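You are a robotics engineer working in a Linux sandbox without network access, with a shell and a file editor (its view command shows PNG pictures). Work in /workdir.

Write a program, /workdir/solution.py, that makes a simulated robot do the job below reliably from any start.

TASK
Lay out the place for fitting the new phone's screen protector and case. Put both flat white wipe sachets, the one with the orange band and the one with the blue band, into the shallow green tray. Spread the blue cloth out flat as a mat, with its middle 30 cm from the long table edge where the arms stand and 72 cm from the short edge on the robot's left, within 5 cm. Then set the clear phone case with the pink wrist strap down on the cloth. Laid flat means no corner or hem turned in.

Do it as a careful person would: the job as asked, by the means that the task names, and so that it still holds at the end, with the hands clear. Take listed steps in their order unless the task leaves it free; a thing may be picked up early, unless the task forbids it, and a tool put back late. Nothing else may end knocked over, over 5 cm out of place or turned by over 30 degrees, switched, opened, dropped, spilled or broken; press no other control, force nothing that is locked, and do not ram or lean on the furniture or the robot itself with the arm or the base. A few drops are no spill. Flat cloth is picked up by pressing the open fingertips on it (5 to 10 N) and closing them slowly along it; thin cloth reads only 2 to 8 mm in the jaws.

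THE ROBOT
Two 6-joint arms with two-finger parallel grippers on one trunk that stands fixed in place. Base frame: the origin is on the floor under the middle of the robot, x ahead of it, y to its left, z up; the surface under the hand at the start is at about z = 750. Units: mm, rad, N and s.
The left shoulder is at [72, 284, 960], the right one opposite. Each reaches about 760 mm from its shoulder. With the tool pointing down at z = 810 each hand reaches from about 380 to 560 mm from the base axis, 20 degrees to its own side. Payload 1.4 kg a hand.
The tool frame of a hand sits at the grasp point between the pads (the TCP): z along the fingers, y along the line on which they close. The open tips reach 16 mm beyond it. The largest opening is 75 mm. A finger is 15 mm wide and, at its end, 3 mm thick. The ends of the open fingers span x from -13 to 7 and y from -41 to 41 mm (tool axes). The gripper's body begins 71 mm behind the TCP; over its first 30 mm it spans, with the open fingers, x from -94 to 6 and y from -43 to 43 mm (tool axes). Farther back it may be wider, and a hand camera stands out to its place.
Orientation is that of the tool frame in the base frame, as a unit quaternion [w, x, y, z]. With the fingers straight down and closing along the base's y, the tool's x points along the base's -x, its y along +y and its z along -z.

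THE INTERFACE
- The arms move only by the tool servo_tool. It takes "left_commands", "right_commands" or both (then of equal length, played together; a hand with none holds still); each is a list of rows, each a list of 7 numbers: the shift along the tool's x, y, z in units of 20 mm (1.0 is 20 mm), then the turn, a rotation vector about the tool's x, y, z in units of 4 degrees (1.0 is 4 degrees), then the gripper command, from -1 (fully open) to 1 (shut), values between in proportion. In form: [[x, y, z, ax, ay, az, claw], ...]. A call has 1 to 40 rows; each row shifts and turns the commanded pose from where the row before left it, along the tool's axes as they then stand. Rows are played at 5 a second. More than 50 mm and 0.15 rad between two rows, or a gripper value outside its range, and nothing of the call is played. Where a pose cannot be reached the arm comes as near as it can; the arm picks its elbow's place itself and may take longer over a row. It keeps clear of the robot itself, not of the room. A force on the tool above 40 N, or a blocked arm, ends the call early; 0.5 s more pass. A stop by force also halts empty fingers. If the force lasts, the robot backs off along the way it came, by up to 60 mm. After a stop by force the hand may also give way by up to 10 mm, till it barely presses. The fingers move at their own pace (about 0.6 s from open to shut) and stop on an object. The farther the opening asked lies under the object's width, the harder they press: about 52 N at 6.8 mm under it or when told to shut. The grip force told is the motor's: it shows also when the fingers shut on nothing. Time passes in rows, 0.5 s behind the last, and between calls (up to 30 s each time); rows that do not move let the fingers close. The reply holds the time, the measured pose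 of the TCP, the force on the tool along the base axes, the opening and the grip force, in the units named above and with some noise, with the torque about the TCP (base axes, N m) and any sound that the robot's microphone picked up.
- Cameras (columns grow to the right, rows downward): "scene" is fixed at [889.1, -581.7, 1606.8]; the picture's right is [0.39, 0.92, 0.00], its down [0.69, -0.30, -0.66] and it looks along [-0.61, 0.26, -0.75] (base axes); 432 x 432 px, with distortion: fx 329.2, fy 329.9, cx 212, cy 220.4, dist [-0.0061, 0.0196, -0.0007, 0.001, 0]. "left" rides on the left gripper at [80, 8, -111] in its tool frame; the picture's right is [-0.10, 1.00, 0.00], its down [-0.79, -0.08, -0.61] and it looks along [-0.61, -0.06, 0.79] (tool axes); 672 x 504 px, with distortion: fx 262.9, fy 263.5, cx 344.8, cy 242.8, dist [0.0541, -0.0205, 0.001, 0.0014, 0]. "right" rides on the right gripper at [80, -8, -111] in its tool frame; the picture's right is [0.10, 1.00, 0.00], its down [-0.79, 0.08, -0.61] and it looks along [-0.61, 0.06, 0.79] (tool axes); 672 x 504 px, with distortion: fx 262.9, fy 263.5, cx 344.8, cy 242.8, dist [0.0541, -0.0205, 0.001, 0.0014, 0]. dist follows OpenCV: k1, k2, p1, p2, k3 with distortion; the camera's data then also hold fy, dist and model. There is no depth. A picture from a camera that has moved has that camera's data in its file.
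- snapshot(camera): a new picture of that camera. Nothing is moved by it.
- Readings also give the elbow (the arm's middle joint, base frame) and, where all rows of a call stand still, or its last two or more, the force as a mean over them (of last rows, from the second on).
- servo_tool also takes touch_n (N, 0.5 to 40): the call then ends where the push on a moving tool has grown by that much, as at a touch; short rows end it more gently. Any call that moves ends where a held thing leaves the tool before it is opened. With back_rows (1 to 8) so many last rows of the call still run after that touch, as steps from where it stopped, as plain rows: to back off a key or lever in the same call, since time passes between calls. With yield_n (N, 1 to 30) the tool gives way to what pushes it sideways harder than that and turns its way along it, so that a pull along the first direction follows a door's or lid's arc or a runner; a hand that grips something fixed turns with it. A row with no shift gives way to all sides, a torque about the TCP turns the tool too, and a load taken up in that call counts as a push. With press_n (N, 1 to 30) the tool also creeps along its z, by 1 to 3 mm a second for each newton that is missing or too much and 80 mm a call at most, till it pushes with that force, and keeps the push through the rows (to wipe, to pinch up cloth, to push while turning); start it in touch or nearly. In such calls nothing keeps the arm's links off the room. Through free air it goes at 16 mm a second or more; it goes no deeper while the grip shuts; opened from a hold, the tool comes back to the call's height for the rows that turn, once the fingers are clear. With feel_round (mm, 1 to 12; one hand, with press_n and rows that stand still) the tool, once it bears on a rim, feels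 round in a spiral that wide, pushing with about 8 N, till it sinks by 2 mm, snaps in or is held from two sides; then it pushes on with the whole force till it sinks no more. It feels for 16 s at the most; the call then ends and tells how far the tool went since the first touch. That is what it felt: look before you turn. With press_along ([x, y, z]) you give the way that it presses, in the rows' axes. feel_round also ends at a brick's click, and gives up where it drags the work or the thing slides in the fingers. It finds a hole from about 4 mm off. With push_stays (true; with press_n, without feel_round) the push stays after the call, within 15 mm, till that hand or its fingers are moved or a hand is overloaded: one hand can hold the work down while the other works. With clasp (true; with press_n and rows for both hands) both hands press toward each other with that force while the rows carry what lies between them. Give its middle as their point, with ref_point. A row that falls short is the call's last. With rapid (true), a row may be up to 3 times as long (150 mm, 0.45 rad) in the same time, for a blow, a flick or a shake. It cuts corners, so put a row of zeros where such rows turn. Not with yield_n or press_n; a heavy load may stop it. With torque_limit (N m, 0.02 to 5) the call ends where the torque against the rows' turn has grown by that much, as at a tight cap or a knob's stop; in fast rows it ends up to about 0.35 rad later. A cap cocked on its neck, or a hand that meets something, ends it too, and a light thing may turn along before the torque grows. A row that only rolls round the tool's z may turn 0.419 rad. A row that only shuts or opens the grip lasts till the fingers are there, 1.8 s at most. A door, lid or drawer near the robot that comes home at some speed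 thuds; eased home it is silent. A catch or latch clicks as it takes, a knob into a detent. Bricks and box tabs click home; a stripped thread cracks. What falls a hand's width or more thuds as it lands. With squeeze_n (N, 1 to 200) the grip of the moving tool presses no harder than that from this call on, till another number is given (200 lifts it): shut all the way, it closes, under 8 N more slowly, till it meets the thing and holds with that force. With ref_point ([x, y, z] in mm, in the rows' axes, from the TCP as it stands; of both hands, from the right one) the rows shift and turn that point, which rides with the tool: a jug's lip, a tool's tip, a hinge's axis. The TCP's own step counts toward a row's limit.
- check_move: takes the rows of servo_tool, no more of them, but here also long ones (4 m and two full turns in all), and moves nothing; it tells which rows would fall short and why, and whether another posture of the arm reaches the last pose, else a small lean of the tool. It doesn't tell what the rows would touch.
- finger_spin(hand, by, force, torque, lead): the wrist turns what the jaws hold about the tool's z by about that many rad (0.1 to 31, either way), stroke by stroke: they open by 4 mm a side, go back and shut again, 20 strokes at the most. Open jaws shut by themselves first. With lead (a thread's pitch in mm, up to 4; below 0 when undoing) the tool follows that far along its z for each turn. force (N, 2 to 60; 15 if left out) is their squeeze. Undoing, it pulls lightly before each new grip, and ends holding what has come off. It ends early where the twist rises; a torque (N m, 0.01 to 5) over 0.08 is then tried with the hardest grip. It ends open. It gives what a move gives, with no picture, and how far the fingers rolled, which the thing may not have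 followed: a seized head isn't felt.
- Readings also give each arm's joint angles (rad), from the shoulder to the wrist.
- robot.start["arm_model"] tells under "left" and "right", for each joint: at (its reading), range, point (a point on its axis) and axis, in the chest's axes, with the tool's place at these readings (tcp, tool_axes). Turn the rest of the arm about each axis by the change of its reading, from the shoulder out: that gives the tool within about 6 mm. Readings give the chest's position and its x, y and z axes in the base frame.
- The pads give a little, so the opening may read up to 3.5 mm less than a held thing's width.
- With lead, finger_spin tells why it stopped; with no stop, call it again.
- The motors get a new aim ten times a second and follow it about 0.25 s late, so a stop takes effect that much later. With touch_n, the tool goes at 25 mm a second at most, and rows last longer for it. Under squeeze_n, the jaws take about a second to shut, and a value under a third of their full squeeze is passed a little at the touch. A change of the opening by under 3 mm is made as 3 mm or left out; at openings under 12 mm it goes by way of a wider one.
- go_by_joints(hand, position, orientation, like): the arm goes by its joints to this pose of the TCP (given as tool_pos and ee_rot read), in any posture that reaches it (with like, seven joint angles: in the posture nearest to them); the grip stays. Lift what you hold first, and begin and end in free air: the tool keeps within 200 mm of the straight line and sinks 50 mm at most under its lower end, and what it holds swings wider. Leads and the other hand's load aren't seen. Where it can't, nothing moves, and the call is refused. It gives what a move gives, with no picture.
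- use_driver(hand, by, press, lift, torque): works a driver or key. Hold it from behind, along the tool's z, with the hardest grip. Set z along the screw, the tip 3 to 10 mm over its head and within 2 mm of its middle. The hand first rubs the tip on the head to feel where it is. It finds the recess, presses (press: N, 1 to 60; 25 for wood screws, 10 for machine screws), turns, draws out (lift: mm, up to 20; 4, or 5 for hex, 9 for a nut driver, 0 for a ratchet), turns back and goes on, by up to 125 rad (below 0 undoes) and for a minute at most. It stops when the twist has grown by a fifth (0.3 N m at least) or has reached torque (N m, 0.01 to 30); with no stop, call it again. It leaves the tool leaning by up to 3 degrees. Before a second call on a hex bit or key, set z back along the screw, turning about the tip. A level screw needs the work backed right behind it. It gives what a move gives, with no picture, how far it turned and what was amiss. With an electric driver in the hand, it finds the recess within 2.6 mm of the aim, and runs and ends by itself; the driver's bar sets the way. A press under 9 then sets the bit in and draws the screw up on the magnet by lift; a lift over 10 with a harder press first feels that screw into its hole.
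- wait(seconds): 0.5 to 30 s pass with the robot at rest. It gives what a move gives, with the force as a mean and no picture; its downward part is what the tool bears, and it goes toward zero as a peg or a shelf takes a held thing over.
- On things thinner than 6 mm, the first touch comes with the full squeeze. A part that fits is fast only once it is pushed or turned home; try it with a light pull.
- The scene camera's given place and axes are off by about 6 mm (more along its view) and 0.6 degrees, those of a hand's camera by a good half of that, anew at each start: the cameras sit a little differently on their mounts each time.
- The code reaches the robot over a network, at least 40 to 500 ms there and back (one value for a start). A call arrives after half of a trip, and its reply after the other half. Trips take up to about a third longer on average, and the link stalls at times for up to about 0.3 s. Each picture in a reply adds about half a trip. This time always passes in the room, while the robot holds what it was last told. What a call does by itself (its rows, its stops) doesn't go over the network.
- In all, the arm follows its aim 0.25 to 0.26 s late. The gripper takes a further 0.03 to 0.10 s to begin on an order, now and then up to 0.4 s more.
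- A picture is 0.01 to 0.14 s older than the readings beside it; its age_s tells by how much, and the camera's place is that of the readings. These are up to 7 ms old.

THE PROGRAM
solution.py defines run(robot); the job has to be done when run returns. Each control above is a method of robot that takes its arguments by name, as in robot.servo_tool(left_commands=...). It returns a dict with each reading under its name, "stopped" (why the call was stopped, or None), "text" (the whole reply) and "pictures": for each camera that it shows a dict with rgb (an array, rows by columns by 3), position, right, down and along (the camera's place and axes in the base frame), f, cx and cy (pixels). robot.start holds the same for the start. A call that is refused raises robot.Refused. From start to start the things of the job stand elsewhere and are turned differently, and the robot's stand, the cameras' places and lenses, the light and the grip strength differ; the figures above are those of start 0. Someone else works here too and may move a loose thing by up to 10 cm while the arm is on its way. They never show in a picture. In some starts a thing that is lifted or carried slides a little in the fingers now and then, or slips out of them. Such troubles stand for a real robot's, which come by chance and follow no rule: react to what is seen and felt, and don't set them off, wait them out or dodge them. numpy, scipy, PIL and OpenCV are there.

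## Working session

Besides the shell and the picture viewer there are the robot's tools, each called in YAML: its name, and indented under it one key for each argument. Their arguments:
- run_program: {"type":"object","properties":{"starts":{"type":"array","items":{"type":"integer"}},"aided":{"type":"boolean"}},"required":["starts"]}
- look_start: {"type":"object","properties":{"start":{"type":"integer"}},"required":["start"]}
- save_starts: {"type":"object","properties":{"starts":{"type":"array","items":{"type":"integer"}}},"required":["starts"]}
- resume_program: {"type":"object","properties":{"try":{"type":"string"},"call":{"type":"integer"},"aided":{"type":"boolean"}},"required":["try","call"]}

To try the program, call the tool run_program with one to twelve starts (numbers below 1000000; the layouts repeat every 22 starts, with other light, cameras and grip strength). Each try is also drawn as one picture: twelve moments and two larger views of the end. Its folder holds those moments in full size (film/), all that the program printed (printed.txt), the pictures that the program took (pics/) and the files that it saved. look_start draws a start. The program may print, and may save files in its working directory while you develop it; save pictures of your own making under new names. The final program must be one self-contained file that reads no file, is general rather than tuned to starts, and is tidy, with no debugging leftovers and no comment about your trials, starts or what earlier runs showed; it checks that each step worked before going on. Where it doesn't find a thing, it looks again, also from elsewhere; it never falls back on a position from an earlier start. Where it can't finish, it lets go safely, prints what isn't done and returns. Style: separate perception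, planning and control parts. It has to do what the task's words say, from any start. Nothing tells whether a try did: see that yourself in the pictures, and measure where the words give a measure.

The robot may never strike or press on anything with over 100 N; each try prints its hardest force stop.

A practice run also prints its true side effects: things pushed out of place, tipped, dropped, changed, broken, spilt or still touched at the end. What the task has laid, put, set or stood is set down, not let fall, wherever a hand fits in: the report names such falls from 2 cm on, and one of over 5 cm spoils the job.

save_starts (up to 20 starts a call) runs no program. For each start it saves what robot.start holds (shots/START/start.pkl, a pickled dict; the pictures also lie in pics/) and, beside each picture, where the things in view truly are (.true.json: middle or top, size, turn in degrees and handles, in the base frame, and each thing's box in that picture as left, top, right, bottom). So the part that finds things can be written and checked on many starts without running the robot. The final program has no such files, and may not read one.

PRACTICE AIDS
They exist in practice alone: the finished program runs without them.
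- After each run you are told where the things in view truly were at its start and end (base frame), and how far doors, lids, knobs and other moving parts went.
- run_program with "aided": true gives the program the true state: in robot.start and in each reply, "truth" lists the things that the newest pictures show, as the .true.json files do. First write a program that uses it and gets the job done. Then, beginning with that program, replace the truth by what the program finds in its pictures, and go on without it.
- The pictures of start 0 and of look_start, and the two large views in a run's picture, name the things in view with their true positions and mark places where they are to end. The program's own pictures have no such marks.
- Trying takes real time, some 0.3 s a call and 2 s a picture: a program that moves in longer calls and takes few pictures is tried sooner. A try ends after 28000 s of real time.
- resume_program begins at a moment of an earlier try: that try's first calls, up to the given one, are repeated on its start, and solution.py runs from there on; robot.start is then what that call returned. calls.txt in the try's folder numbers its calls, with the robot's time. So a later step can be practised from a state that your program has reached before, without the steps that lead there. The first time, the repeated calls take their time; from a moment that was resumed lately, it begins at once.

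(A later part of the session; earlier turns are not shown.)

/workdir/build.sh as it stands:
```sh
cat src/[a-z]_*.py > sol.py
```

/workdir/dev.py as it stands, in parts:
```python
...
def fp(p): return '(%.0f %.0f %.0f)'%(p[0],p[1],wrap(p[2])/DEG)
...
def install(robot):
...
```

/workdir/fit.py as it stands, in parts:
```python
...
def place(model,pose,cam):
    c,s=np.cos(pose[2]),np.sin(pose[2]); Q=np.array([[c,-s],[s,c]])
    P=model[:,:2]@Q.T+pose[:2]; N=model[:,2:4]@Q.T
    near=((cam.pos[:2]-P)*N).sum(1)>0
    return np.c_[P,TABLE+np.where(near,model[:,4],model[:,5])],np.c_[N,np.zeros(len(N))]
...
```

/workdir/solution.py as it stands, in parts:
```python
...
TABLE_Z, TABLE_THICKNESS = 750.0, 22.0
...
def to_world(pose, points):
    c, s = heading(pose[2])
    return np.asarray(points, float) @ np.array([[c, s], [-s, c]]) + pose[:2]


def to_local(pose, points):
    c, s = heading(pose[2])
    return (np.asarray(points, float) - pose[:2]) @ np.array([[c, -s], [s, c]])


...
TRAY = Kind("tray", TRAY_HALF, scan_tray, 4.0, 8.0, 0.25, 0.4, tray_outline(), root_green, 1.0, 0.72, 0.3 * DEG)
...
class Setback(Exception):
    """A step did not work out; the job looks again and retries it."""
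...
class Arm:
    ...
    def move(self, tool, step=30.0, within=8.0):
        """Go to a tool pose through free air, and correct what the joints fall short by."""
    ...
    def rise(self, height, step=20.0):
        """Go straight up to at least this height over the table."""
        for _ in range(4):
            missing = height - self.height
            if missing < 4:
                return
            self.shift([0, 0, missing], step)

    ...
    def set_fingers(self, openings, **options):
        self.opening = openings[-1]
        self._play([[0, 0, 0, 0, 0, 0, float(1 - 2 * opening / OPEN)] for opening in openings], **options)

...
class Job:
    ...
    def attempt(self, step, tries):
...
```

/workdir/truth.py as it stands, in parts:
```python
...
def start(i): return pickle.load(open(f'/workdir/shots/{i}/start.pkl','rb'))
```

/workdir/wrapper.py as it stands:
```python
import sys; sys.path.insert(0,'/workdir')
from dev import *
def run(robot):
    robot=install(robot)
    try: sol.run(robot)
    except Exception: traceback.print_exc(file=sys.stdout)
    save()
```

```bash
cd /workdir && cat dev.py | head -70; grep -n "def set_fingers" -A16 sol.py; grep -n "def touch_down" -A26 sol.py; sed -n 78,112p runs/046_start3003/calls.txt | tr '\n' ';'
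```

```text
"""logging wrapper for practice runs"""
import sys,pickle,traceback,numpy as np,sol
from sol import *
np.set_printoptions(precision=1,suppress=True,linewidth=200)
def ft(t): return '(%d %d h%.0f y%.0f p%.1f s%.1f)'%(t[0],t[1],t[2]-750,wrap(t[3])/DEG,t[4]/DEG,t[5]/DEG)
def fp(p): return '(%.0f %.0f %.0f)'%(p[0],p[1],wrap(p[2])/DEG)
TRUTH={}; LOG=[]; N=[0]
class Spy:
    def __init__(s,r): s.r=r; s.start=r.start; s.Refused=r.Refused; s.note(r.start)
    def note(s,r):
        J=r.get('truth') or []
        for t in (J['things'] if isinstance(J,dict) else J): TRUTH[t['name']]=t
    def __getattr__(s,n):
        def f(**k):
            r=getattr(s.r,n)(**k); N[0]+=1; s.note(r); s.last=r
            if n=='check_move' and 'fall short' in r['text']: print('  check:',r['text'][:150].replace('\n',' '))
            return r
        return f
def wrapm(cls,name,after):
    f=getattr(cls,name)
    def g(self,*a,**k):
        r=f(self,*a,**k); after(self,r,*a,**k); return r
    setattr(cls,name,g)
def played(a,_,rows,**k):
    r=a.robot.last
    print('%3d %s %2dr %s w%.1f F%s %s %s'%(N[0],a.side[0],len(rows),ft(a.tool),a.width,np.array(r[a.side+'_ft_force']).round().astype(int),' '.join('%s=%s'%(x,y) for x,y in k.items() if x!='press_along'),a.stopped or ''),*[l for l in r['text'].split('\n') if 'sound' in l or 'heard' in l])
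def sighted(_,s,cam,kind,guess,err,spread):
    LOG.append(('sight',N[0],kind.name,cam,guess,err,s,spread))
    print('%3d  see %s'%(N[0],kind.name[-11:]),'NONE' if s is None else '%s e%s %.2f/%.2f'%(fp(s.pose),s.error*[57.3,57.3,1],s.found,s.in_view),'guess',fp(guess))
def install(robot):
    sys.stdout=open('out.txt','w',buffering=1)
    wrapm(Arm,'_play',played); ms=sol.measure; sol.measure=lambda *a:(lambda s:(sighted(None,s,*a),s)[1])(ms(*a))
    wrapm(Job,'choose',lambda j,r,*a,**k:print('    chose',r[0].side,*map(ft,r[1])))
    wrapm(Job,'find',lambda j,r,kind,*a,**k:print('    find',kind.name,fp(r)))
    wrapm(Job,'survey',lambda j,r:print('    survey',{k.name[-11:]:fp(p) for k,p in j.poses.items()},'corner',fp(j.corner),'mat',mat_place(j.corner),'shift',j.scene_shift))
    st=sol.scan_table
    def scan(*a): r=st(*a); LOG.append(('table',(a[0][0],a[0][1:],a[1]),r)); return r
    sol.scan_table=scan
    rec=Job.recover
    def recover(j):
        e=sys.exc_info()[1]
        if not isinstance(e,Setback): print('Error:',traceback.format_exc())
        rec(j)
    Job.recover=recover
    init=Setback.__init__
    Setback.__init__=lambda s,*a:(print('!!! SETBACK',N[0],*a),init(s,*a))[1]
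    return Spy(robot)
def save():
    for e in LOG:
        for c in ([e[3]] if e[0]=='sight' else [e[1][0],*e[1][1]]): c.rgb=c.rgb.astype(np.uint8)
    pickle.dump(LOG,open('log.pkl','wb'))
1072:    def set_fingers(self, openings, **options):
1073-        self.opening = openings[-1]
1074-        self._play([[0, 0, 0, 0, 0, 0, float(1 - 2 * opening / OPEN)] for opening in openings], **options)
1075-
1076-    def camera(self):
1077-        """A picture from the hand, once the soft joints have come to rest."""
1078-        self._read(self.robot.wait(seconds=0.5))
1079-        picture = self.robot.snapshot(camera=self.side)["pictures"][self.side]
1080-        return Camera(picture, self.gains, (self.tcp, self.rotation, self.width, self.taken_at is not None))
1081-
1082-    def corrected(self, camera):
1083-        return camera.corrected(self.misreading.at(self.joints))
1084-
1085-    def sight(self, camera, kind, guess):
1086-        """The pose of a thing in a picture of this hand, or None. A good fit also tells how the hand truly stands."""
1087-        seen = measure(camera, kind, guess, self.misreading.at(self.joints), self.misreading.spread(self.joints))
1088-        if seen and seen.found > 0.45 and seen.covariance is not None:
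1021:    def touch_down(self, tool, force):
1022-        """Go the last way down to a tool pose, and on until the hand bears on something."""
1023-        self._play(self._rows(self.chain.route(self.tool, tool, 7.0), self.opening))
1024-        self.press(force)
1025-
1026-    def rise(self, height, step=20.0):
1027-        """Go straight up to at least this height over the table."""
1028-        for _ in range(4):
1029-            missing = height - self.height
1030-            if missing < 4:
1031-                return
1032-            self.shift([0, 0, missing], step)
1033-
1034-    def shift(self, vector, step, **options):
1035-        """Move the aim along a straight line."""
1036-        count = int(np.linalg.norm(vector) / step) + 1
1037-        row = [*(self.rotation.T @ vector / count / 20), 0, 0, 0, 1 - 2 * self.opening / OPEN]
1038-        self._play(np.array([row] * count).tolist(), **options)
1039-
1040-    def travel(self, tool, opening, within=8.0):
1041-        """Take the empty hand to a tool pose, over everything on the table."""
1042-        if distance(self.tool, tool) > 40 or abs(wrap(self.tool[3] - tool[3])) > 0.3:
1043-            self.rise(45)
1044-        self.opening = opening
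1045-        self.move(tool, within=within)
1046-
1047-    def downwards(self):
78 113.7 s wait;79 113.8 s snapshot;80 114.8 s check_move;81 116.5 s servo_tool;82 117.9 s servo_tool;83 122.5 s servo_tool;84 124.2 s servo_tool;85 125.4 s servo_tool;86 126.2 s servo_tool;87 127.8 s servo_tool;88 129.2 s servo_tool;89 130.5 s servo_tool;90 131.9 s servo_tool;91 133.9 s servo_tool;92 135.5 s servo_tool;93 136.2 s servo_tool;94 138.7 s servo_tool;95 138.7 s snapshot;96 139.9 s check_move;97 142.3 s servo_tool;98 143.4 s wait;99 143.5 s snapshot;100 143.9 s check_move;101 144.8 s servo_tool;102 145.6 s servo_tool;103 146.7 s wait;104 146.8 s snapshot;105 147.0 s check_move;106 148.8 s servo_tool;107 150.1 s servo_tool;108 155.7 s servo_tool;109 157.5 s servo_tool;110 158.9 s servo_tool;111 159.6 s servo_tool;112 161.2 s servo_tool;
```

```bash
cd /workdir && cp wrapper.py solution.py
```

```text
(no output)
```

run_program:
  starts: [3003,3010,3021]
  aided: false

```text
start 3003: the program ran to its end; ended at 258 s after 171 calls; force stops 0; side effects: none; picture: runs/047_start3003/film.png
truly, at the start (base frame, mm): dry wipe sachet middle [247.0, 445.0, 751.0], turned 93.0 degrees; fitting tray middle [354.0, 357.0, 756.0], turned -170.0 degrees; wet wipe sachet middle [256.0, 112.0, 751.0], turned 79.0 degrees; microfibre cloth middle [304.0, -2.0, 751.0], its own corners [[222.0, 69.0, 751.0], [234.0, -79.0, 751.0], [381.0, -71.0, 751.0], [369.0, 76.0, 751.0]], 100% lying open; clear middle patch top [450.0, -170.0, 750.0], turned -90.0 degrees; clear phone case middle [522.0, 434.0, 758.0], turned -133.0 degrees; screen protector middle [486.0, 454.0, 751.0], turned -170.0 degrees; backing film middle [490.0, 455.0, 751.0], turned -170.0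 degrees; paper sleeve middle [484.0, 469.0, 752.0]; wrist strap middle [593.0, 303.0, 754.0]; strap collar middle [597.0, 358.0, 756.0], turned to -0.8 degrees (shut -95.0, open 95.0); trapezium card middle [286.0, -391.0, 750.0], turned -85.0 degrees; card holder middle [412.0, -357.0, 752.0], turned -92.0 degrees; triangle card middle [370.0, -381.0, 751.0], turned -54.0 degrees; new phone middle [632.0, 126.0, 755.0], turned -90.0 degrees; circle card middle [350.0, -403.0, 750.0], turned -90.0 degrees
truly, at the end (base frame, mm): dry wipe sachet middle [362.0, 326.0, 755.0], turned 100.0 degrees; fitting tray middle [352.0, 365.0, 756.0], turned -170.0 degrees; wet wipe sachet middle [349.0, 405.0, 755.0], turned -171.0 degrees; microfibre cloth middle [460.0, -188.0, 751.0], its own corners [[375.0, -121.0, 751.0], [394.0, -268.0, 751.0], [540.0, -252.0, 751.0], [521.0, -106.0, 751.0]], 100% lying open; clear middle patch top [450.0, -170.0, 750.0], turned -90.0 degrees; clear phone case middle [459.0, -195.0, 756.0], turned 16.0 degrees; trapezium card middle [286.0, -391.0, 750.0], turned -85.0 degrees; star card middle [310.0, -413.0, 751.0], turned -90.0 degrees; circle card middle [350.0, -403.0, 750.0], turned -90.0 degrees; triangle card middle [370.0, -381.0, 751.0], turned -54.0 degrees; card holder middle [412.0, -357.0, 752.0], turned -92.0 degrees; square card middle [250.0, -508.0, 750.0], turned -80.0 degrees; clear wrapper middle [383.0, -483.0, 752.0]; screen protector middle [487.0, 454.0, 752.0], turned -171.0 degrees; backing film middle [490.0, 455.0, 752.0], turned -171.0 degrees; paper sleeve middle [485.0, 469.0, 753.0]
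truly, parts that move: strap collar turns from -95 (shut) to 95 (open) degrees: -0.8 at the start, -10.4 to 90.4 on the way, 1 at the end; strap ring turns from -55 (shut) to 105 (open) degrees: 0.1 at the start, -18.9 to 46.9 on the way, 37.1 at the end; new phone power key slides from 0 (shut) to 1 (open) mm: -0 at the start, -0 to -0 on the way, -0 at the end

start 3010: the program ran to its end; ended at 303 s after 175 calls; force stops 0; side effects: none; picture: runs/047_start3010/film.png
truly, at the start (base frame, mm): dry wipe sachet middle [272.0, 274.0, 751.0], turned 67.0 degrees; fitting tray middle [407.0, 162.0, 756.0], turned -173.0 degrees; wet wipe sachet middle [298.0, 102.0, 751.0], turned 64.0 degrees; microfibre cloth middle [354.0, -102.0, 751.0], its own corners [[272.0, -32.0, 751.0], [284.0, -179.0, 751.0], [431.0, -171.0, 751.0], [419.0, -24.0, 751.0]], 100% lying open; clear middle patch top [500.0, -270.0, 750.0], turned -90.0 degrees; clear phone case middle [572.0, 334.0, 758.0], turned -133.0 degrees; screen protector middle [536.0, 354.0, 751.0], turned -170.0 degrees; backing film middle [540.0, 355.0, 751.0], turned -170.0 degrees; paper sleeve middle [534.0, 369.0, 752.0]; wrist strap middle [643.0, 203.0, 754.0]; strap collar middle [647.0, 258.0, 756.0], turned to -0.8 degrees (shut -95.0, open 95.0); trapezium card middle [336.0, -491.0, 750.0], turned -86.0 degrees; card holder middle [461.0, -457.0, 752.0], turned -92.0 degrees; triangle card middle [419.0, -481.0, 751.0], turned -54.0 degrees; new phone middle [682.0, 26.0, 755.0], turned -90.0 degrees
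truly, at the end (base frame, mm): dry wipe sachet middle [405.0, 195.0, 755.0], turned 96.0 degrees; fitting tray middle [407.0, 161.0, 756.0], turned -173.0 degrees; wet wipe sachet middle [415.0, 121.0, 755.0], turned 97.0 degrees; microfibre cloth middle [502.0, -257.0, 750.0], its own corners [[422.0, -185.0, 751.0], [430.0, -332.0, 751.0], [578.0, -327.0, 751.0], [569.0, -180.0, 751.0]], 100% lying open; clear middle patch top [500.0, -270.0, 750.0], turned -90.0 degrees; clear phone case middle [505.0, -261.0, 756.0], turned 70.0 degrees; wrist strap middle [356.0, -211.0, 754.0]; strap collar middle [401.0, -236.0, 756.0], turned to 1.0 degrees (shut -95.0, open 95.0); trapezium card middle [336.0, -491.0, 750.0], turned -86.0 degrees; star card middle [359.0, -513.0, 751.0], turned -90.0 degrees; triangle card middle [419.0, -481.0, 751.0], turned -54.0 degrees; circle card middle [400.0, -503.0, 750.0], turned -90.0 degrees; card holder middle [461.0, -457.0, 752.0], turned -92.0 degrees; paper sleeve middle [533.0, 367.0, 753.0]; screen protector middle [536.0, 353.0, 752.0], turned -171.0 degrees; square card middle [300.0, -608.0, 750.0], turned -80.0 degrees
truly, parts that move: strap collar turns from -95 (shut) to 95 (open) degrees: -0.8 at the start, -5.1 to 92 on the way, 1 at the end; strap ring turns from -55 (shut) to 105 (open) degrees: 0.1 at the start, -14.4 to 52.9 on the way, 48.3 at the end

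start 3021: the program ran to its end; ended at 292 s after 188 calls; force stops 0; side effects: none; picture: runs/047_start3021/film.png
truly, at the start (base frame, mm): dry wipe sachet middle [479.0, 57.0, 751.0], turned 3.0 degrees; fitting tray middle [486.0, -83.0, 756.0], turned 132.0 degrees; wet wipe sachet middle [358.0, -164.0, 751.0], turned -37.0 degrees; microfibre cloth middle [284.0, -287.0, 751.0], its own corners [[276.0, -179.0, 751.0], [180.0, -291.0, 751.0], [290.0, -390.0, 751.0], [386.0, -278.0, 751.0]], 100% lying open; clear middle patch top [269.0, -509.0, 750.0], turned -135.0 degrees; clear phone case middle [747.0, -133.0, 758.0], turned -178.0 degrees; card holder middle [109.0, -614.0, 752.0], turned -137.0 degrees; felt squeegee middle [512.0, -632.0, 753.0], turned -123.0 degrees; new phone middle [607.0, -429.0, 755.0], turned -135.0 degrees; triangle card middle [63.0, -601.0, 751.0], turned -99.0 degrees
truly, at the end (base frame, mm): dry wipe sachet middle [460.0, -109.0, 755.0], turned 42.0 degrees; fitting tray middle [487.0, -83.0, 756.0], turned 132.0 degrees; wet wipe sachet middle [519.0, -69.0, 755.0], turned 132.0 degrees; microfibre cloth middle [275.0, -502.0, 750.0], its own corners [[268.0, -394.0, 751.0], [171.0, -506.0, 751.0], [280.0, -605.0, 751.0], [377.0, -493.0, 751.0]], 100% lying open; clear middle patch top [269.0, -509.0, 750.0], turned -135.0 degrees; clear phone case middle [278.0, -511.0, 756.0], turned 16.0 degrees; wrist strap middle [252.0, -356.0, 754.0]; strap collar middle [243.0, -408.0, 756.0], turned to 1.1 degrees (shut -95.0, open 95.0); strap ring middle [249.0, -426.0, 757.0], turned to 27.4 degrees (shut -55.0, open 105.0); card holder middle [109.0, -614.0, 752.0], turned -137.0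 degrees
truly, parts that move: strap collar turns from -95 (shut) to 95 (open) degrees: -0.8 at the start, -0.8 to 90.2 on the way, 1.1 at the end; strap ring turns from -55 (shut) to 105 (open) degrees: 0.1 at the start, -33.1 to 31.9 on the way, 27.4 at the end; new phone power key slides from 0 (shut) to 1 (open) mm: -0 at the start, -0 to -0 on the way, -0 at the end; new phone volume down key slides from 0 (shut) to 1 (open) mm: -0 at the start, -0 to -0 on the way, -0 at the end; new phone volume up key slides from 0 (shut) to 1 (open) mm: -0 at the start, -0 to -0 on the way, -0 at the end
```

```bash
cd /workdir && cp sol.py solution.py; d=$(ls -d runs/*_start3003 | tail -1); grep -n "SETBACK" $d/out.txt $(ls -d runs/*_start3010 | tail -1)/out.txt $(ls -d runs/*_start3021 | tail -1)/out.txt | cut -c1-170; n=$(grep -n SETBACK $d/out.txt | head -1 | cut -d: -f1); [ -n "$n" ] && sed -n "$((n-4)),$((n+95))p" $d/out.txt | grep -E "see|chose|SETB|press_n|squeeze|find" | cut -c1-135
```

```text
runs/047_start3003/out.txt:88:!!! SETBACK 103 no hand can reach it
runs/047_start3010/out.txt:91:!!! SETBACK 108 no hand can reach it
runs/047_start3021/out.txt:51:!!! SETBACK 55 the sachet with the blue band is not where it was expected
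 97  see cloth (457 -184 5) e[0. 0. 0.] 0.00/0.00 guess (455 -181 10)
!!! SETBACK 103 no hand can reach it
    chose left (533 367 h2 y-45 p0.0 s10.0) (483 360 h120 y-45 p0.0 s10.0) (412 101 h120 y60 p0.0 s0.0) (370 27 h0 y60 p0.0 s0.0)
108  see case (528 434 -134) e[ 0.7 -0.9  2.7] 0.67/0.69 guess (520 436 -135)
112  see case (527 433 -134) e[ 0.7 -0.7  3.9] 0.46/0.46 guess (528 434 -134)
115 l  4r (546 364 h6 y-45 p0.3 s10.3) w26.1 F[-1  0  6] press_n=2.5 
117 l  4r (546 364 h5 y-44 p0.1 s10.5) w14.0 F[2 0 5] press_n=2.5 
118 l  5r (545 363 h4 y-44 p0.1 s10.4) w2.7 F[-5  0  4] squeeze_n=25.0 
126 l  4r (371 25 h3 y60 p-0.4 s-0.0) w2.7 F[-1  0  5] press_n=2.5 
    chose right (302 66 h0 y60 p0.0 s-0.0) (276 27 h120 y60 p0.0 s-0.0) (381 -56 h120 y105 p0.0 s-0.0) (403 -138 h0 y105 p0.0 s-0.0)
135  see case (309 -14 -25) e[-0.1 -1.   2.5] 0.62/0.64 guess (308 -3 -30)
139  see case (309 -12 -25) e[-0.1 -0.9  2.1] 0.44/0.47 guess (309 -14 -25)
142 r  4r (300 58 h8 y65 p-0.2 s-0.3) w26.1 F[ 0 -2  6] press_n=2.5 
144 r  4r (300 58 h8 y65 p-0.3 s-0.5) w14.0 F[-1 -2  6] press_n=2.5 
145 r  5r (300 59 h9 y65 p0.0 s-0.2) w1.6 F[1 0 6] squeeze_n=25.0 
153  see cloth (458 -194 5) e[-0.4 -0.6  2.5] 0.00/0.00 guess (457 -184 5)
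156 r  4r (408 -148 h3 y105 p-0.0 s-0.4) w1.6 F[-1  0  4] press_n=2.5 
162  see case (461 -196 16) e[-0.3 -1.8  8.4] 1.00/1.00 guess (458 -194 15)
162  see cloth (460 -189 5) e[-0.3 -1.3  6.4] 0.00/0.00 guess (458 -194 5)
166  see tray (354 372 9) e[ 0.9 -0.   2.6] 0.99/1.00 guess (355 370 9)
166  see orange band (366 336 99) e[ 2.  -1.   1.2] 1.00/1.00 guess (367 336 99)
166  see e blue band (353 406 -172) e[-0.6 -0.7 -1.3] 0.98/1.00 guess (351 405 -171)
170  see case (461 -193 16) e[-0.3 -1.8  9.1] 0.94/1.00 guess (461 -196 16)
170  see cloth (461 -187 10) e[-0.3 -1.5  8. ] 0.00/0.00 guess (460 -189 5)
```

```bash
cd /workdir && cat > walltest.py <<'E'
import sys; sys.path.insert(0,'/workdir')
from dev import *
def run(robot):
    robot=install(robot)
    job=Job(robot); count=[0]; down=Job.set_down
    rng=np.random.default_rng(int(abs(robot.start['left_tool_pos'][0])*10+abs(robot.start['right_tool_pos'][1])*10))
    def set_down(j,arm,place):
        count[0]+=1
        if count[0]!=2: return down(j,arm,place)
        tray=j.poses[TRAY]; side=np.sign(to_local(tray,arm.chain.base[:2])[0])
        local=[side*rng.uniform(38,56),to_local(tray,place[:2])[1]*rng.uniform(0,1.2)]
        print('DROP at',local,'tray',fp(tray))
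        arm.move(np.array([*to_world(tray,local),TABLE_Z+30,place[3]+rng.uniform(-.3,.3),*place[4:]]),10.0,within=5)
        arm.set_fingers([70]*4); arm.taken_at=None; arm.rise(55,10.0)
        raise Setback('dropped')
    Job.set_down=set_down
    job.attempt(job.survey,4); print('RESULT',job.attempt(job.fill_tray,20),'grips',len(job.grips))
E
cp walltest.py solution.py
```

```text
(no output)
```

run_program:
  starts: [3100,3101,3102,3103,3104,3105,3106,3107]
  aided: false

```text
start 3100: the program ran to its end; ended at 190 s after 148 calls; force stops 0; side effects: none; picture: runs/048_start3100/film.png
truly, at the start (base frame, mm): dry wipe sachet middle [256.0, 281.0, 751.0], turned -103.0 degrees; fitting tray middle [366.0, 315.0, 756.0], turned -12.0 degrees; wet wipe sachet middle [242.0, 124.0, 751.0], turned -93.0 degrees; microfibre cloth middle [354.0, -52.0, 751.0], its own corners [[272.0, 18.0, 751.0], [284.0, -129.0, 751.0], [431.0, -121.0, 751.0], [419.0, 26.0, 751.0]], 100% lying open; clear middle patch top [500.0, -220.0, 750.0], turned -90.0 degrees; clear phone case middle [572.0, 384.0, 758.0], turned -133.0 degrees; screen protector middle [536.0, 404.0, 751.0], turned -170.0 degrees; backing film middle [540.0, 405.0, 751.0], turned -170.0 degrees; paper sleeve middle [534.0, 419.0, 752.0]; wrist strap middle [643.0, 253.0, 754.0]; strap collar middle [647.0, 308.0, 756.0], turned to -0.8 degrees (shut -95.0, open 95.0); new phone middle [682.0, 76.0, 755.0], turned -90.0 degrees; trapezium card middle [336.0, -441.0, 750.0], turned -86.0 degrees; card holder middle [461.0, -407.0, 752.0], turned -92.0 degrees; triangle card middle [419.0, -431.0, 751.0], turned -54.0 degrees
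truly, at the end (base frame, mm): dry wipe sachet middle [361.0, 297.0, 755.0], turned -100.0 degrees; fitting tray middle [364.0, 339.0, 756.0], turned -10.0 degrees; wet wipe sachet middle [369.0, 369.0, 755.0], turned -101.0 degrees; microfibre cloth middle [354.0, -52.0, 751.0], its own corners [[272.0, 18.0, 751.0], [284.0, -129.0, 751.0], [431.0, -121.0, 751.0], [419.0, 26.0, 751.0]], 100% lying open; clear middle patch top [500.0, -220.0, 750.0], turned -90.0 degrees; clear phone case middle [572.0, 384.0, 758.0], turned -133.0 degrees; screen protector middle [536.0, 404.0, 751.0], turned -170.0 degrees; backing film middle [540.0, 405.0, 751.0], turned -170.0 degrees; paper sleeve middle [534.0, 419.0, 752.0]; trapezium card middle [336.0, -441.0, 750.0], turned -86.0 degrees; star card middle [359.0, -463.0, 751.0], turned -90.0 degrees; strap collar middle [647.0, 308.0, 756.0], turned to -0.8 degrees (shut -95.0, open 95.0); circle card middle [400.0, -453.0, 750.0], turned -90.0 degrees; triangle card middle [419.0, -431.0, 751.0], turned -54.0 degrees; wrist strap middle [643.0, 253.0, 754.0]; card holder middle [461.0, -407.0, 752.0], turned -92.0 degrees
truly, parts that move: strap collar turns from -95 (shut) to 95 (open) degrees: -0.8 at the start, -0.8 to -0.8 on the way, -0.8 at the end; strap ring turns from -55 (shut) to 105 (open) degrees: 0.1 at the start, 0.1 to 0.1 on the way, 0.1 at the end

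start 3101: the program ran to its end; ended at 266 s after 154 calls; force stops 0; side effects: none; picture: runs/048_start3101/film.png
truly, at the start (base frame, mm): dry wipe sachet middle [299.0, -23.0, 751.0], turned 128.0 degrees; fitting tray middle [448.0, -112.0, 756.0], turned 148.0 degrees; wet wipe sachet middle [240.0, -160.0, 751.0], turned -102.0 degrees; microfibre cloth middle [178.0, -322.0, 751.0], its own corners [[170.0, -215.0, 751.0], [74.0, -327.0, 751.0], [184.0, -425.0, 751.0], [280.0, -313.0, 751.0]], 100% lying open; clear middle patch top [163.0, -544.0, 750.0], turned -135.0 degrees; clear phone case middle [641.0, -169.0, 758.0], turned -178.0 degrees; new phone middle [501.0, -464.0, 755.0], turned -135.0 degrees; wrist strap middle [598.0, -311.0, 754.0]; felt squeegee middle [406.0, -668.0, 753.0], turned -123.0 degrees; strap collar middle [640.0, -275.0, 756.0], turned to -0.8 degrees (shut -95.0, open 95.0); card holder middle [3.0, -649.0, 752.0], turned -137.0 degrees
truly, at the end (base frame, mm): dry wipe sachet middle [433.0, -148.0, 755.0], turned 73.0 degrees; fitting tray middle [449.0, -110.0, 756.0], turned 147.0 degrees; wet wipe sachet middle [466.0, -72.0, 755.0], turned 56.0 degrees; microfibre cloth middle [178.0, -322.0, 751.0], its own corners [[170.0, -215.0, 751.0], [74.0, -327.0, 751.0], [184.0, -425.0, 751.0], [280.0, -313.0, 751.0]], 100% lying open; clear middle patch top [163.0, -544.0, 750.0], turned -135.0 degrees; clear phone case middle [641.0, -169.0, 758.0], turned -178.0 degrees; screen protector middle [629.0, -129.0, 751.0], turned 145.0 degrees; backing film middle [632.0, -131.0, 751.0], turned 145.0 degrees; paper sleeve middle [638.0, -116.0, 752.0]; wrist strap middle [598.0, -311.0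, 754.0]; strap collar middle [640.0, -275.0, 756.0], turned to -0.8 degrees (shut -95.0, open 95.0); new phone middle [501.0, -464.0, 755.0], turned -135.0 degrees
truly, parts that move: strap collar turns from -95 (shut) to 95 (open) degrees: -0.8 at the start, -0.8 to -0.8 on the way, -0.8 at the end; strap ring turns from -55 (shut) to 105 (open) degrees: 0.1 at the start, 0.1 to 0.1 on the way, 0.1 at the end

start 3102: the program ran to its end; ended at 167 s after 105 calls; force stops 0; side effects: none; picture: runs/048_start3102/film.png
truly, at the start (base frame, mm): dry wipe sachet middle [372.0, 95.0, 751.0], turned 150.0 degrees; fitting tray middle [465.0, -35.0, 756.0], turned 143.0 degrees; wet wipe sachet middle [301.0, -40.0, 751.0], turned 33.0 degrees; microfibre cloth middle [178.0, -252.0, 751.0], its own corners [[170.0, -144.0, 751.0], [74.0, -256.0, 751.0], [184.0, -355.0, 751.0], [280.0, -243.0, 751.0]], 100% lying open; clear middle patch top [163.0, -474.0, 750.0], turned -135.0 degrees; clear phone case middle [641.0, -98.0, 758.0], turned -178.0 degrees; new phone middle [501.0, -393.0, 755.0], turned -135.0 degrees; felt squeegee middle [406.0, -597.0, 753.0], turned -123.0 degrees; screen protector middle [630.0, -58.0, 751.0], turned 145.0 degrees; backing film middle [632.0, -60.0, 751.0], turned 145.0 degrees; paper sleeve middle [638.0, -46.0, 752.0]; wrist strap middle [598.0, -240.0, 754.0]
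truly, at the end (base frame, mm): dry wipe sachet middle [456.0, -83.0, 755.0], turned 135.0 degrees; fitting tray middle [479.0, -60.0, 756.0], turned 136.0 degrees; wet wipe sachet middle [501.0, -29.0, 755.0], turned 137.0 degrees; microfibre cloth middle [178.0, -252.0, 751.0], its own corners [[170.0, -144.0, 751.0], [74.0, -256.0, 751.0], [184.0, -355.0, 751.0], [280.0, -243.0, 751.0]], 100% lying open; clear middle patch top [163.0, -474.0, 750.0], turned -135.0 degrees; clear phone case middle [641.0, -98.0, 758.0], turned -178.0 degrees; screen protector middle [630.0, -58.0, 751.0], turned 145.0 degrees; backing film middle [632.0, -60.0, 751.0], turned 145.0 degrees; paper sleeve middle [638.0, -46.0, 752.0]; wrist strap middle [598.0, -240.0, 754.0]; strap collar middle [640.0, -204.0, 756.0], turned to -0.8 degrees (shut -95.0, open 95.0); new phone middle [501.0, -393.0, 755.0], turned -135.0 degrees; silicone phone case middle [796.0, -265.0, 755.0], turned -54.0 degrees; blue phone middle [796.0, -265.0, 755.0], turned -54.0 degrees
truly, parts that move: strap collar turns from -95 (shut) to 95 (open) degrees: -0.8 at the start, -0.8 to -0.8 on the way, -0.8 at the end; strap ring turns from -55 (shut) to 105 (open) degrees: 0.1 at the start, 0.1 to 0.1 on the way, 0.1 at the end

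start 3103: the program ran to its end; ended at 217 s after 143 calls; force stops 0; side effects: none; picture: runs/048_start3103/film.png
truly, at the start (base frame, mm): dry wipe sachet middle [198.0, 232.0, 751.0], turned 33.0 degrees; fitting tray middle [351.0, 235.0, 756.0], turned -10.0 degrees; wet wipe sachet middle [211.0, 84.0, 751.0], turned 159.0 degrees; microfibre cloth middle [304.0, -52.0, 751.0], its own corners [[222.0, 18.0, 751.0], [234.0, -129.0, 751.0], [381.0, -121.0, 751.0], [369.0, 26.0, 751.0]], 100% lying open; clear middle patch top [450.0, -220.0, 750.0], turned -90.0 degrees; clear phone case middle [522.0, 384.0, 758.0], turned -133.0 degrees; card holder middle [411.0, -407.0, 752.0], turned -92.0 degrees; triangle card middle [369.0, -431.0, 751.0], turned -54.0 degrees; trapezium card middle [286.0, -441.0, 750.0], turned -86.0 degrees; circle card middle [350.0, -453.0, 750.0], turned -90.0 degrees; star card middle [309.0, -463.0, 751.0], turned -90.0 degrees; wrist strap middle [593.0, 253.0, 754.0]; screen protector middle [486.0, 404.0, 751.0], turned -170.0 degrees; backing film middle [490.0, 405.0, 751.0], turned -170.0 degrees; paper sleeve middle [484.0, 419.0, 752.0]; new phone middle [632.0, 76.0, 755.0], turned -90.0 degrees
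truly, at the end (base frame, mm): dry wipe sachet middle [360.0, 295.0, 755.0], turned -11.0 degrees; fitting tray middle [355.0, 255.0, 756.0], turned -11.0 degrees; wet wipe sachet middle [350.0, 216.0, 755.0], turned 169.0 degrees; microfibre cloth middle [304.0, -52.0, 751.0], its own corners [[222.0, 18.0, 751.0], [234.0, -129.0, 751.0], [381.0, -121.0, 751.0], [369.0, 26.0, 751.0]], 100% lying open; clear middle patch top [450.0, -220.0, 750.0], turned -90.0 degrees; clear phone case middle [522.0, 384.0, 758.0], turned -133.0 degrees; screen protector middle [486.0, 404.0, 751.0], turned -170.0 degrees; backing film middle [490.0, 405.0, 751.0], turned -170.0 degrees; paper sleeve middle [484.0, 419.0, 752.0]; wrist strap middle [593.0, 253.0, 754.0]; strap collar middle [597.0, 308.0, 756.0], turned to -0.8 degrees (shut -95.0, open 95.0); trapezium card middle [286.0, -441.0, 750.0], turned -86.0 degrees; star card middle [309.0, -463.0, 751.0], turned -90.0 degrees; triangle card middle [369.0, -431.0, 751.0], turned -54.0 degrees; circle card middle [350.0, -453.0, 750.0], turned -90.0 degrees; card holder middle [411.0, -407.0, 752.0], turned -92.0 degrees
truly, parts that move: strap collar turns from -95 (shut) to 95 (open) degrees: -0.8 at the start, -0.8 to -0.8 on the way, -0.8 at the end

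start 3104: the program ran to its end; ended at 144 s after 94 calls; force stops 0; side effects: none; picture: runs/048_start3104/film.png
truly, at the start (base frame, mm): dry wipe sachet middle [243.0, 289.0, 751.0], turned -105.0 degrees; fitting tray middle [366.0, 461.0, 756.0], turned -17.0 degrees; wet wipe sachet middle [237.0, 114.0, 751.0], turned -29.0 degrees; microfibre cloth middle [354.0, -2.0, 751.0], its own corners [[272.0, 69.0, 751.0], [284.0, -79.0, 751.0], [431.0, -71.0, 751.0], [419.0, 76.0, 751.0]], 100% lying open; clear middle patch top [500.0, -170.0, 750.0], turned -90.0 degrees; clear phone case middle [572.0, 434.0, 758.0], turned -133.0 degrees; screen protector middle [536.0, 454.0, 751.0], turned -170.0 degrees; backing film middle [540.0, 455.0, 751.0], turned -170.0 degrees; paper sleeve middle [534.0, 469.0, 752.0]; trapezium card middle [336.0, -391.0, 750.0], turned -85.0 degrees; card holder middle [462.0, -357.0, 752.0], turned -92.0 degrees; triangle card middle [420.0, -381.0, 751.0], turned -54.0 degrees; wrist strap middle [643.0, 303.0, 754.0]; circle card middle [400.0, -403.0, 750.0], turned -90.0 degrees; star card middle [360.0, -413.0, 751.0], turned -90.0 degrees; strap collar middle [647.0, 358.0, 756.0], turned to -0.8 degrees (shut -95.0, open 95.0)
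truly, at the end (base frame, mm): dry wipe sachet middle [352.0, 426.0, 755.0], turned -108.0 degrees; fitting tray middle [368.0, 464.0, 756.0], turned -18.0 degrees; wet wipe sachet middle [388.0, 496.0, 755.0], turned -17.0 degrees; microfibre cloth middle [354.0, -2.0, 751.0], its own corners [[272.0, 69.0, 751.0], [284.0, -79.0, 751.0], [431.0, -71.0, 751.0], [419.0, 76.0, 751.0]], 100% lying open; clear middle patch top [500.0, -170.0, 750.0], turned -90.0 degrees; clear phone case middle [572.0, 434.0, 758.0], turned -133.0 degrees; paper sleeve middle [534.0, 469.0, 752.0]; screen protector middle [536.0, 454.0, 751.0], turned -170.0 degrees; backing film middle [540.0, 455.0, 751.0], turned -170.0 degrees; trapezium card middle [336.0, -391.0, 750.0], turned -85.0 degrees; star card middle [360.0, -413.0, 751.0], turned -90.0 degrees; circle card middle [400.0, -403.0, 750.0], turned -90.0 degrees; triangle card middle [420.0, -381.0, 751.0], turned -54.0 degrees; strap collar middle [647.0, 358.0, 756.0], turned to -0.8 degrees (shut -95.0, open 95.0); square card middle [300.0, -508.0, 750.0], turned -80.0 degrees; card holder middle [462.0, -357.0, 752.0], turned -92.0 degrees
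truly, parts that move: strap collar turns from -95 (shut) to 95 (open) degrees: -0.8 at the start, -0.8 to -0.8 on the way, -0.8 at the end

start 3105: the program ran to its end; ended at 174 s after 101 calls; force stops 0; side effects: none; picture: runs/048_start3105/film.png
truly, at the start (base frame, mm): dry wipe sachet middle [253.0, 228.0, 751.0], turned 178.0 degrees; fitting tray middle [327.0, 416.0, 756.0], turned -122.0 degrees; wet wipe sachet middle [376.0, 134.0, 751.0], turned -149.0 degrees; microfibre cloth middle [354.0, -52.0, 751.0], its own corners [[272.0, 18.0, 751.0], [284.0, -129.0, 751.0], [431.0, -121.0, 751.0], [419.0, 26.0, 751.0]], 100% lying open; clear middle patch top [500.0, -220.0, 750.0], turned -90.0 degrees; clear phone case middle [572.0, 384.0, 758.0], turned -133.0 degrees; screen protector middle [536.0, 404.0, 751.0], turned -170.0 degrees; backing film middle [540.0, 405.0, 751.0], turned -170.0 degrees; paper sleeve middle [534.0, 419.0, 752.0]
truly, at the end (base frame, mm): dry wipe sachet middle [297.0, 434.0, 755.0], turned -125.0 degrees; fitting tray middle [325.0, 409.0, 756.0], turned -121.0 degrees; wet wipe sachet middle [359.0, 390.0, 755.0], turned -32.0 degrees; microfibre cloth middle [354.0, -52.0, 751.0], its own corners [[272.0, 18.0, 751.0], [284.0, -129.0, 751.0], [431.0, -121.0, 751.0], [419.0, 26.0, 751.0]], 100% lying open; clear middle patch top [500.0, -220.0, 750.0], turned -90.0 degrees; clear phone case middle [572.0, 384.0, 758.0], turned -133.0 degrees; paper sleeve middle [534.0, 419.0, 752.0]; screen protector middle [536.0, 404.0, 751.0], turned -170.0 degrees; backing film middle [540.0, 405.0, 751.0], turned -170.0 degrees; trapezium card middle [336.0, -441.0, 750.0], turned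 -86.0 degrees; star card middle [359.0, -463.0, 751.0], turned -90.0 degrees; circle card middle [400.0, -453.0, 750.0], turned -90.0 degrees; triangle card middle [419.0, -431.0, 751.0], turned -54.0 degrees; card holder middle [461.0, -407.0, 752.0], turned -92.0 degrees; square card middle [300.0, -558.0, 750.0], turned -80.0 degrees; strap collar middle [647.0, 308.0, 756.0], turned to -0.8 degrees (shut -95.0, open 95.0)
truly, parts that move: strap collar turns from -95 (shut) to 95 (open) degrees: -0.8 at the start, -0.8 to -0.8 on the way, -0.8 at the end; strap ring turns from -55 (shut) to 105 (open) degrees: 0.1 at the start, 0.1 to 0.1 on the way, 0.1 at the end

start 3106: the program ran to its end; ended at 145 s after 84 calls; force stops 0; side effects: none; picture: runs/048_start3106/film.png
truly, at the start (base frame, mm): dry wipe sachet middle [329.0, 86.0, 751.0], turned -56.0 degrees; fitting tray middle [502.0, 62.0, 756.0], turned 48.0 degrees; wet wipe sachet middle [359.0, 0.0, 751.0], turned 111.0 degrees; microfibre cloth middle [213.0, -216.0, 751.0], its own corners [[206.0, -109.0, 751.0], [110.0, -221.0, 751.0], [219.0, -319.0, 751.0], [315.0, -207.0, 751.0]], 100% lying open; clear middle patch top [198.0, -438.0, 750.0], turned -135.0 degrees; clear phone case middle [676.0, -62.0, 758.0], turned -178.0 degrees; new phone middle [536.0, -358.0, 755.0], turned -135.0 degrees; felt squeegee middle [442.0, -562.0, 753.0], turned -123.0 degrees; card holder middle [39.0, -543.0, 752.0], turned -137.0 degrees; triangle card middle [-8.0, -531.0, 751.0], turned -99.0 degrees; circle card middle [-37.0, -532.0, 750.0], turned -135.0 degrees; trapezium card middle [-74.0, -479.0, 750.0], turned -130.0 degrees; star card middle [-73.0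, -511.0, 751.0], turned -135.0 degrees; screen protector middle [665.0, -22.0, 751.0], turned 145.0 degrees; backing film middle [668.0, -25.0, 751.0], turned 145.0 degrees; paper sleeve middle [674.0, -10.0, 752.0]
truly, at the end (base frame, mm): dry wipe sachet middle [467.0, 88.0, 755.0], turned 52.0 degrees; fitting tray middle [503.0, 64.0, 756.0], turned 49.0 degrees; wet wipe sachet middle [531.0, 35.0, 755.0], turned 48.0 degrees; microfibre cloth middle [213.0, -216.0, 751.0], its own corners [[206.0, -109.0, 751.0], [110.0, -221.0, 751.0], [219.0, -319.0, 751.0], [315.0, -207.0, 751.0]], 100% lying open; clear middle patch top [198.0, -438.0, 750.0], turned -135.0 degrees; clear phone case middle [676.0, -62.0, 758.0], turned -178.0 degrees; screen protector middle [665.0, -22.0, 751.0], turned 145.0 degrees; backing film middle [668.0, -25.0, 751.0], turned 145.0 degrees; paper sleeve middle [674.0, -10.0, 752.0]; strap collar middle [675.0, -169.0, 756.0], turned to -0.8 degrees (shut -95.0, open 95.0); wrist strap middle [633.0, -205.0, 754.0]; new phone middle [536.0, -358.0, 755.0], turned -135.0 degrees; felt squeegee middle [442.0, -562.0, 753.0], turned -123.0 degrees; card holder middle [39.0, -543.0, 752.0], turned -137.0 degrees
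truly, parts that move: strap collar turns from -95 (shut) to 95 (open) degrees: -0.8 at the start, -0.8 to -0.8 on the way, -0.8 at the end; strap ring turns from -55 (shut) to 105 (open) degrees: 0.1 at the start, 0.1 to 0.1 on the way, 0.1 at the end

start 3107: the program ran to its end; ended at 198 s after 128 calls; force stops 0; side effects: none; picture: runs/048_start3107/film.png
truly, at the start (base frame, mm): dry wipe sachet middle [434.0, 84.0, 751.0], turned -159.0 degrees; fitting tray middle [488.0, -206.0, 756.0], turned -142.0 degrees; wet wipe sachet middle [284.0, -194.0, 751.0], turned -40.0 degrees; microfibre cloth middle [213.0, -287.0, 751.0], its own corners [[206.0, -179.0, 751.0], [110.0, -291.0, 751.0], [219.0, -390.0, 751.0], [315.0, -278.0, 751.0]], 100% lying open; clear middle patch top [198.0, -509.0, 750.0], turned -135.0 degrees; clear phone case middle [676.0, -133.0, 758.0], turned -178.0 degrees; new phone middle [536.0, -429.0, 755.0], turned -135.0 degrees; felt squeegee middle [442.0, -633.0, 753.0], turned -123.0 degrees; card holder middle [39.0, -614.0, 752.0], turned -137.0 degrees; triangle card middle [-8.0, -601.0, 751.0], turned -99.0 degrees; circle card middle [-37.0, -603.0, 750.0], turned -135.0 degrees; trapezium card middle [-74.0, -549.0, 750.0], turned -130.0 degrees; star card middle [-73.0, -582.0, 751.0], turned -135.0 degrees
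truly, at the end (base frame, mm): dry wipe sachet middle [470.0, -174.0, 755.0], turned 129.0 degrees; fitting tray middle [493.0, -203.0, 756.0], turned -142.0 degrees; wet wipe sachet middle [520.0, -230.0, 755.0], turned -54.0 degrees; microfibre cloth middle [213.0, -287.0, 751.0], its own corners [[206.0, -179.0, 751.0], [110.0, -291.0, 751.0], [219.0, -390.0, 751.0], [315.0, -278.0, 751.0]], 100% lying open; clear middle patch top [198.0, -509.0, 750.0], turned -135.0 degrees; clear phone case middle [676.0, -133.0, 758.0], turned -178.0 degrees; wrist strap middle [633.0, -275.0, 754.0]; strap collar middle [675.0, -240.0, 756.0], turned to -0.8 degrees (shut -95.0, open 95.0); backing film middle [668.0, -95.0, 751.0], turned 145.0 degrees; screen protector middle [665.0, -93.0, 751.0], turned 145.0 degrees; new phone middle [536.0, -429.0, 755.0], turned -135.0 degrees; paper sleeve middle [674.0, -81.0, 752.0]; silicone phone case middle [831.0, -300.0, 755.0], turned -54.0 degrees; blue phone middle [831.0, -300.0, 755.0], turned -54.0 degrees
truly, parts that move: strap collar turns from -95 (shut) to 95 (open) degrees: -0.8 at the start, -0.8 to -0.8 on the way, -0.8 at the end; strap ring turns from -55 (shut) to 105 (open) degrees: 0.1 at the start, 0.1 to 0.1 on the way, 0.1 at the end; new phone power key slides from 0 (shut) to 1 (open) mm: -0 at the start, -0 to -0 on the way, -0 at the end
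```

```bash
cd /workdir && cp sol.py solution.py; for s in 3100 3101 3102 3103 3104 3105 3106 3107; do d=$(ls -d runs/*_start$s | tail -1); echo "== $s"; sed -n '/DROP/,$p' $d/out.txt | grep -E "DROP|SETB|RESULT|squeeze" | sed 's/np.float64//g' | cut -c1-100; done
```

```text
== 3100
DROP at [(44.63759787541708), (-1.5131279729644265)] tray (357 315 169)
!!! SETBACK 76 dropped
 90 l 11r (311 326 h-6 y-16 p-0.8 s0.5) w53.9 F[-4  0  9] squeeze_n=25.0 
!!! SETBACK 92 the sachet with the blue band was not gripped
107 l 11r (310 316 h3 y-13 p-13.5 s-0.8) w0.0 F[0 0 9] squeeze_n=25.0 
!!! SETBACK 109 the sachet with the blue band was not gripped
131 l 11r (310 354 h-8 y-7 p0.3 s1.0) w54.0 F[-1  0  6] squeeze_n=25.0 
RESULT True grips 5
== 3101
DROP at [(41.68776423557157), (-27.17016950589374)] tray (452 -119 149)
!!! SETBACK 97 the right hand was stopped: stopped in row 8 (right hand): the held thing left the to
114 r 11r (433 -79 h15 y-18 p0.5 s3.9) w0.0 F[-2 -1  8] squeeze_n=25.0 
!!! SETBACK 117 the sachet with the blue band was not gripped
138 r 11r (429 -88 h3 y74 p0.5 s-2.5) w54.2 F[-1  0  8] squeeze_n=25.0 
RESULT True grips 6
== 3102
DROP at [(55.32125515302003), (-45.239006373378366)] tray (469 -48 141)
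!!! SETBACK 69 dropped
 87 l 11r (455 7 h4 y-47 p24.8 s0.9) w48.9 F[-3  3  6] squeeze_n=25.0 
RESULT True grips 3
== 3103
DROP at [(42.1498833725518), (21.007485262979177)] tray (348 246 170)
!!! SETBACK 81 dropped
 95 l 11r (301 228 h10 y-9 p-0.5 s-0.7) w22.9 F[ 0 -2 14] squeeze_n=25.0 
!!! SETBACK 97 the sachet with the blue band was not gripped
128 l 11r (246 282 h0 y-14 p-12.3 s0.9) w49.0 F[ 1 -1 10] squeeze_n=25.0 
RESULT True grips 5
== 3104
DROP at [(42.15421167936434), (-6.677248371103042)] tray (360 462 163)
!!! SETBACK 63 dropped
 78 l 11r (310 483 h-2 y-19 p-0.5 s-0.3) w49.0 F[-2 -2 10] squeeze_n=25.0 
RESULT True grips 3
== 3105
DROP at [(-49.29113356707337), (-0.9766645272585145)] tray (324 421 57)
!!! SETBACK 70 dropped
 84 l 11r (301 376 h-5 y-22 p-0.8 s1.4) w54.1 F[ 0  0 11] squeeze_n=25.0 
RESULT True grips 3
== 3106
== 3107
DROP at [(-54.58855582728261), (-7.325264831072964)] tray (488 -204 37)
!!! SETBACK 95 dropped
112 r 11r (447 -243 h-5 y35 p-0.2 s-1.0) w54.3 F[-4 -1  7] squeeze_n=25.0 
RESULT True grips 4
```

```bash
cd /workdir && sh build.sh && cp sol.py solution.py && md5sum solution.py && awk 'length>120' solution.py | wc -l && diff sol_v41.py solution.py; grep -n "^import\|^from" solution.py | tr '\n' ' '
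```

```text
182e7c76f21746192aa0206ab241131b  solution.py
0
109a110,119
> ROOM_TINT = np.array([0.0, 0.0, -0.08])     # log of red, green and blue over green: the room is slightly yellow
> 
> 
> def white_balance(picture):
>     """Gains for a camera's colour channels that take a strong cast out, judged by a picture of the whole room."""
>     pixels = np.asarray(picture["rgb"], float).reshape(-1, 3)
>     light = np.log(pixels[pixels[:, 1] >= np.median(pixels[:, 1]) / 2] + 2)
>     cast = np.median(light - light[:, 1:2], axis=0) - ROOM_TINT
>     cast -= np.clip(cast, -0.05, 0.05)
>     return np.exp(cast.max() - cast)
123,124c133,134
<     def __init__(self, picture, hand=None):
<         self.rgb = np.asarray(picture["rgb"], np.float32)
---
>     def __init__(self, picture, gains, hand=None):
>         self.rgb = np.minimum(np.asarray(picture["rgb"]) * gains, 255).astype(np.float32)
221a232,236
> def clipped(channel):
>     """Where a colour channel is overexposed, and so is truly brighter than it reads."""
>     return np.clip((channel - 235) / 15, 0, 1)
> 
> 
224c239
<     return np.minimum(b - r, 3 * (b - g))
---
>     return np.minimum(b - r, 3 * (b - g) + 0.5 * clipped(rgb[..., 2]))
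229c244
<     return np.minimum(r - b, 3 * (r - g))
---
>     return np.minimum(r - b, 3 * (r - g) + 0.5 * clipped(rgb[..., 0]))
927a943
>         self.gains = white_balance(robot.start["pictures"][side])
1064c1080
<         return Camera(picture, (self.tcp, self.rotation, self.width, self.taken_at is not None))
---
>         return Camera(picture, self.gains, (self.tcp, self.rotation, self.width, self.taken_at is not None))
1089a1106
>         self.scene_gains = white_balance(robot.start["pictures"]["scene"])
1109c1126
<         return Camera(picture).moved(np.eye(3), 0, self.scene_shift)
---
>         return Camera(picture, self.scene_gains).moved(np.eye(3), 0, self.scene_shift)
10:import contextlib 11:import copy 12:import functools 13:import itertools 14:from collections import namedtuple 15:from dataclasses import dataclass 16:from typing import Callable 18:import cv2 19:import numpy as np 20:from scipy.ndimage import gaussian_filter1d, map_coordinates, maximum_filter1d, minimum_filter1d 21:from scipy.optimize import least_squares 22:from scipy.spatial.transform import Rotation 
```

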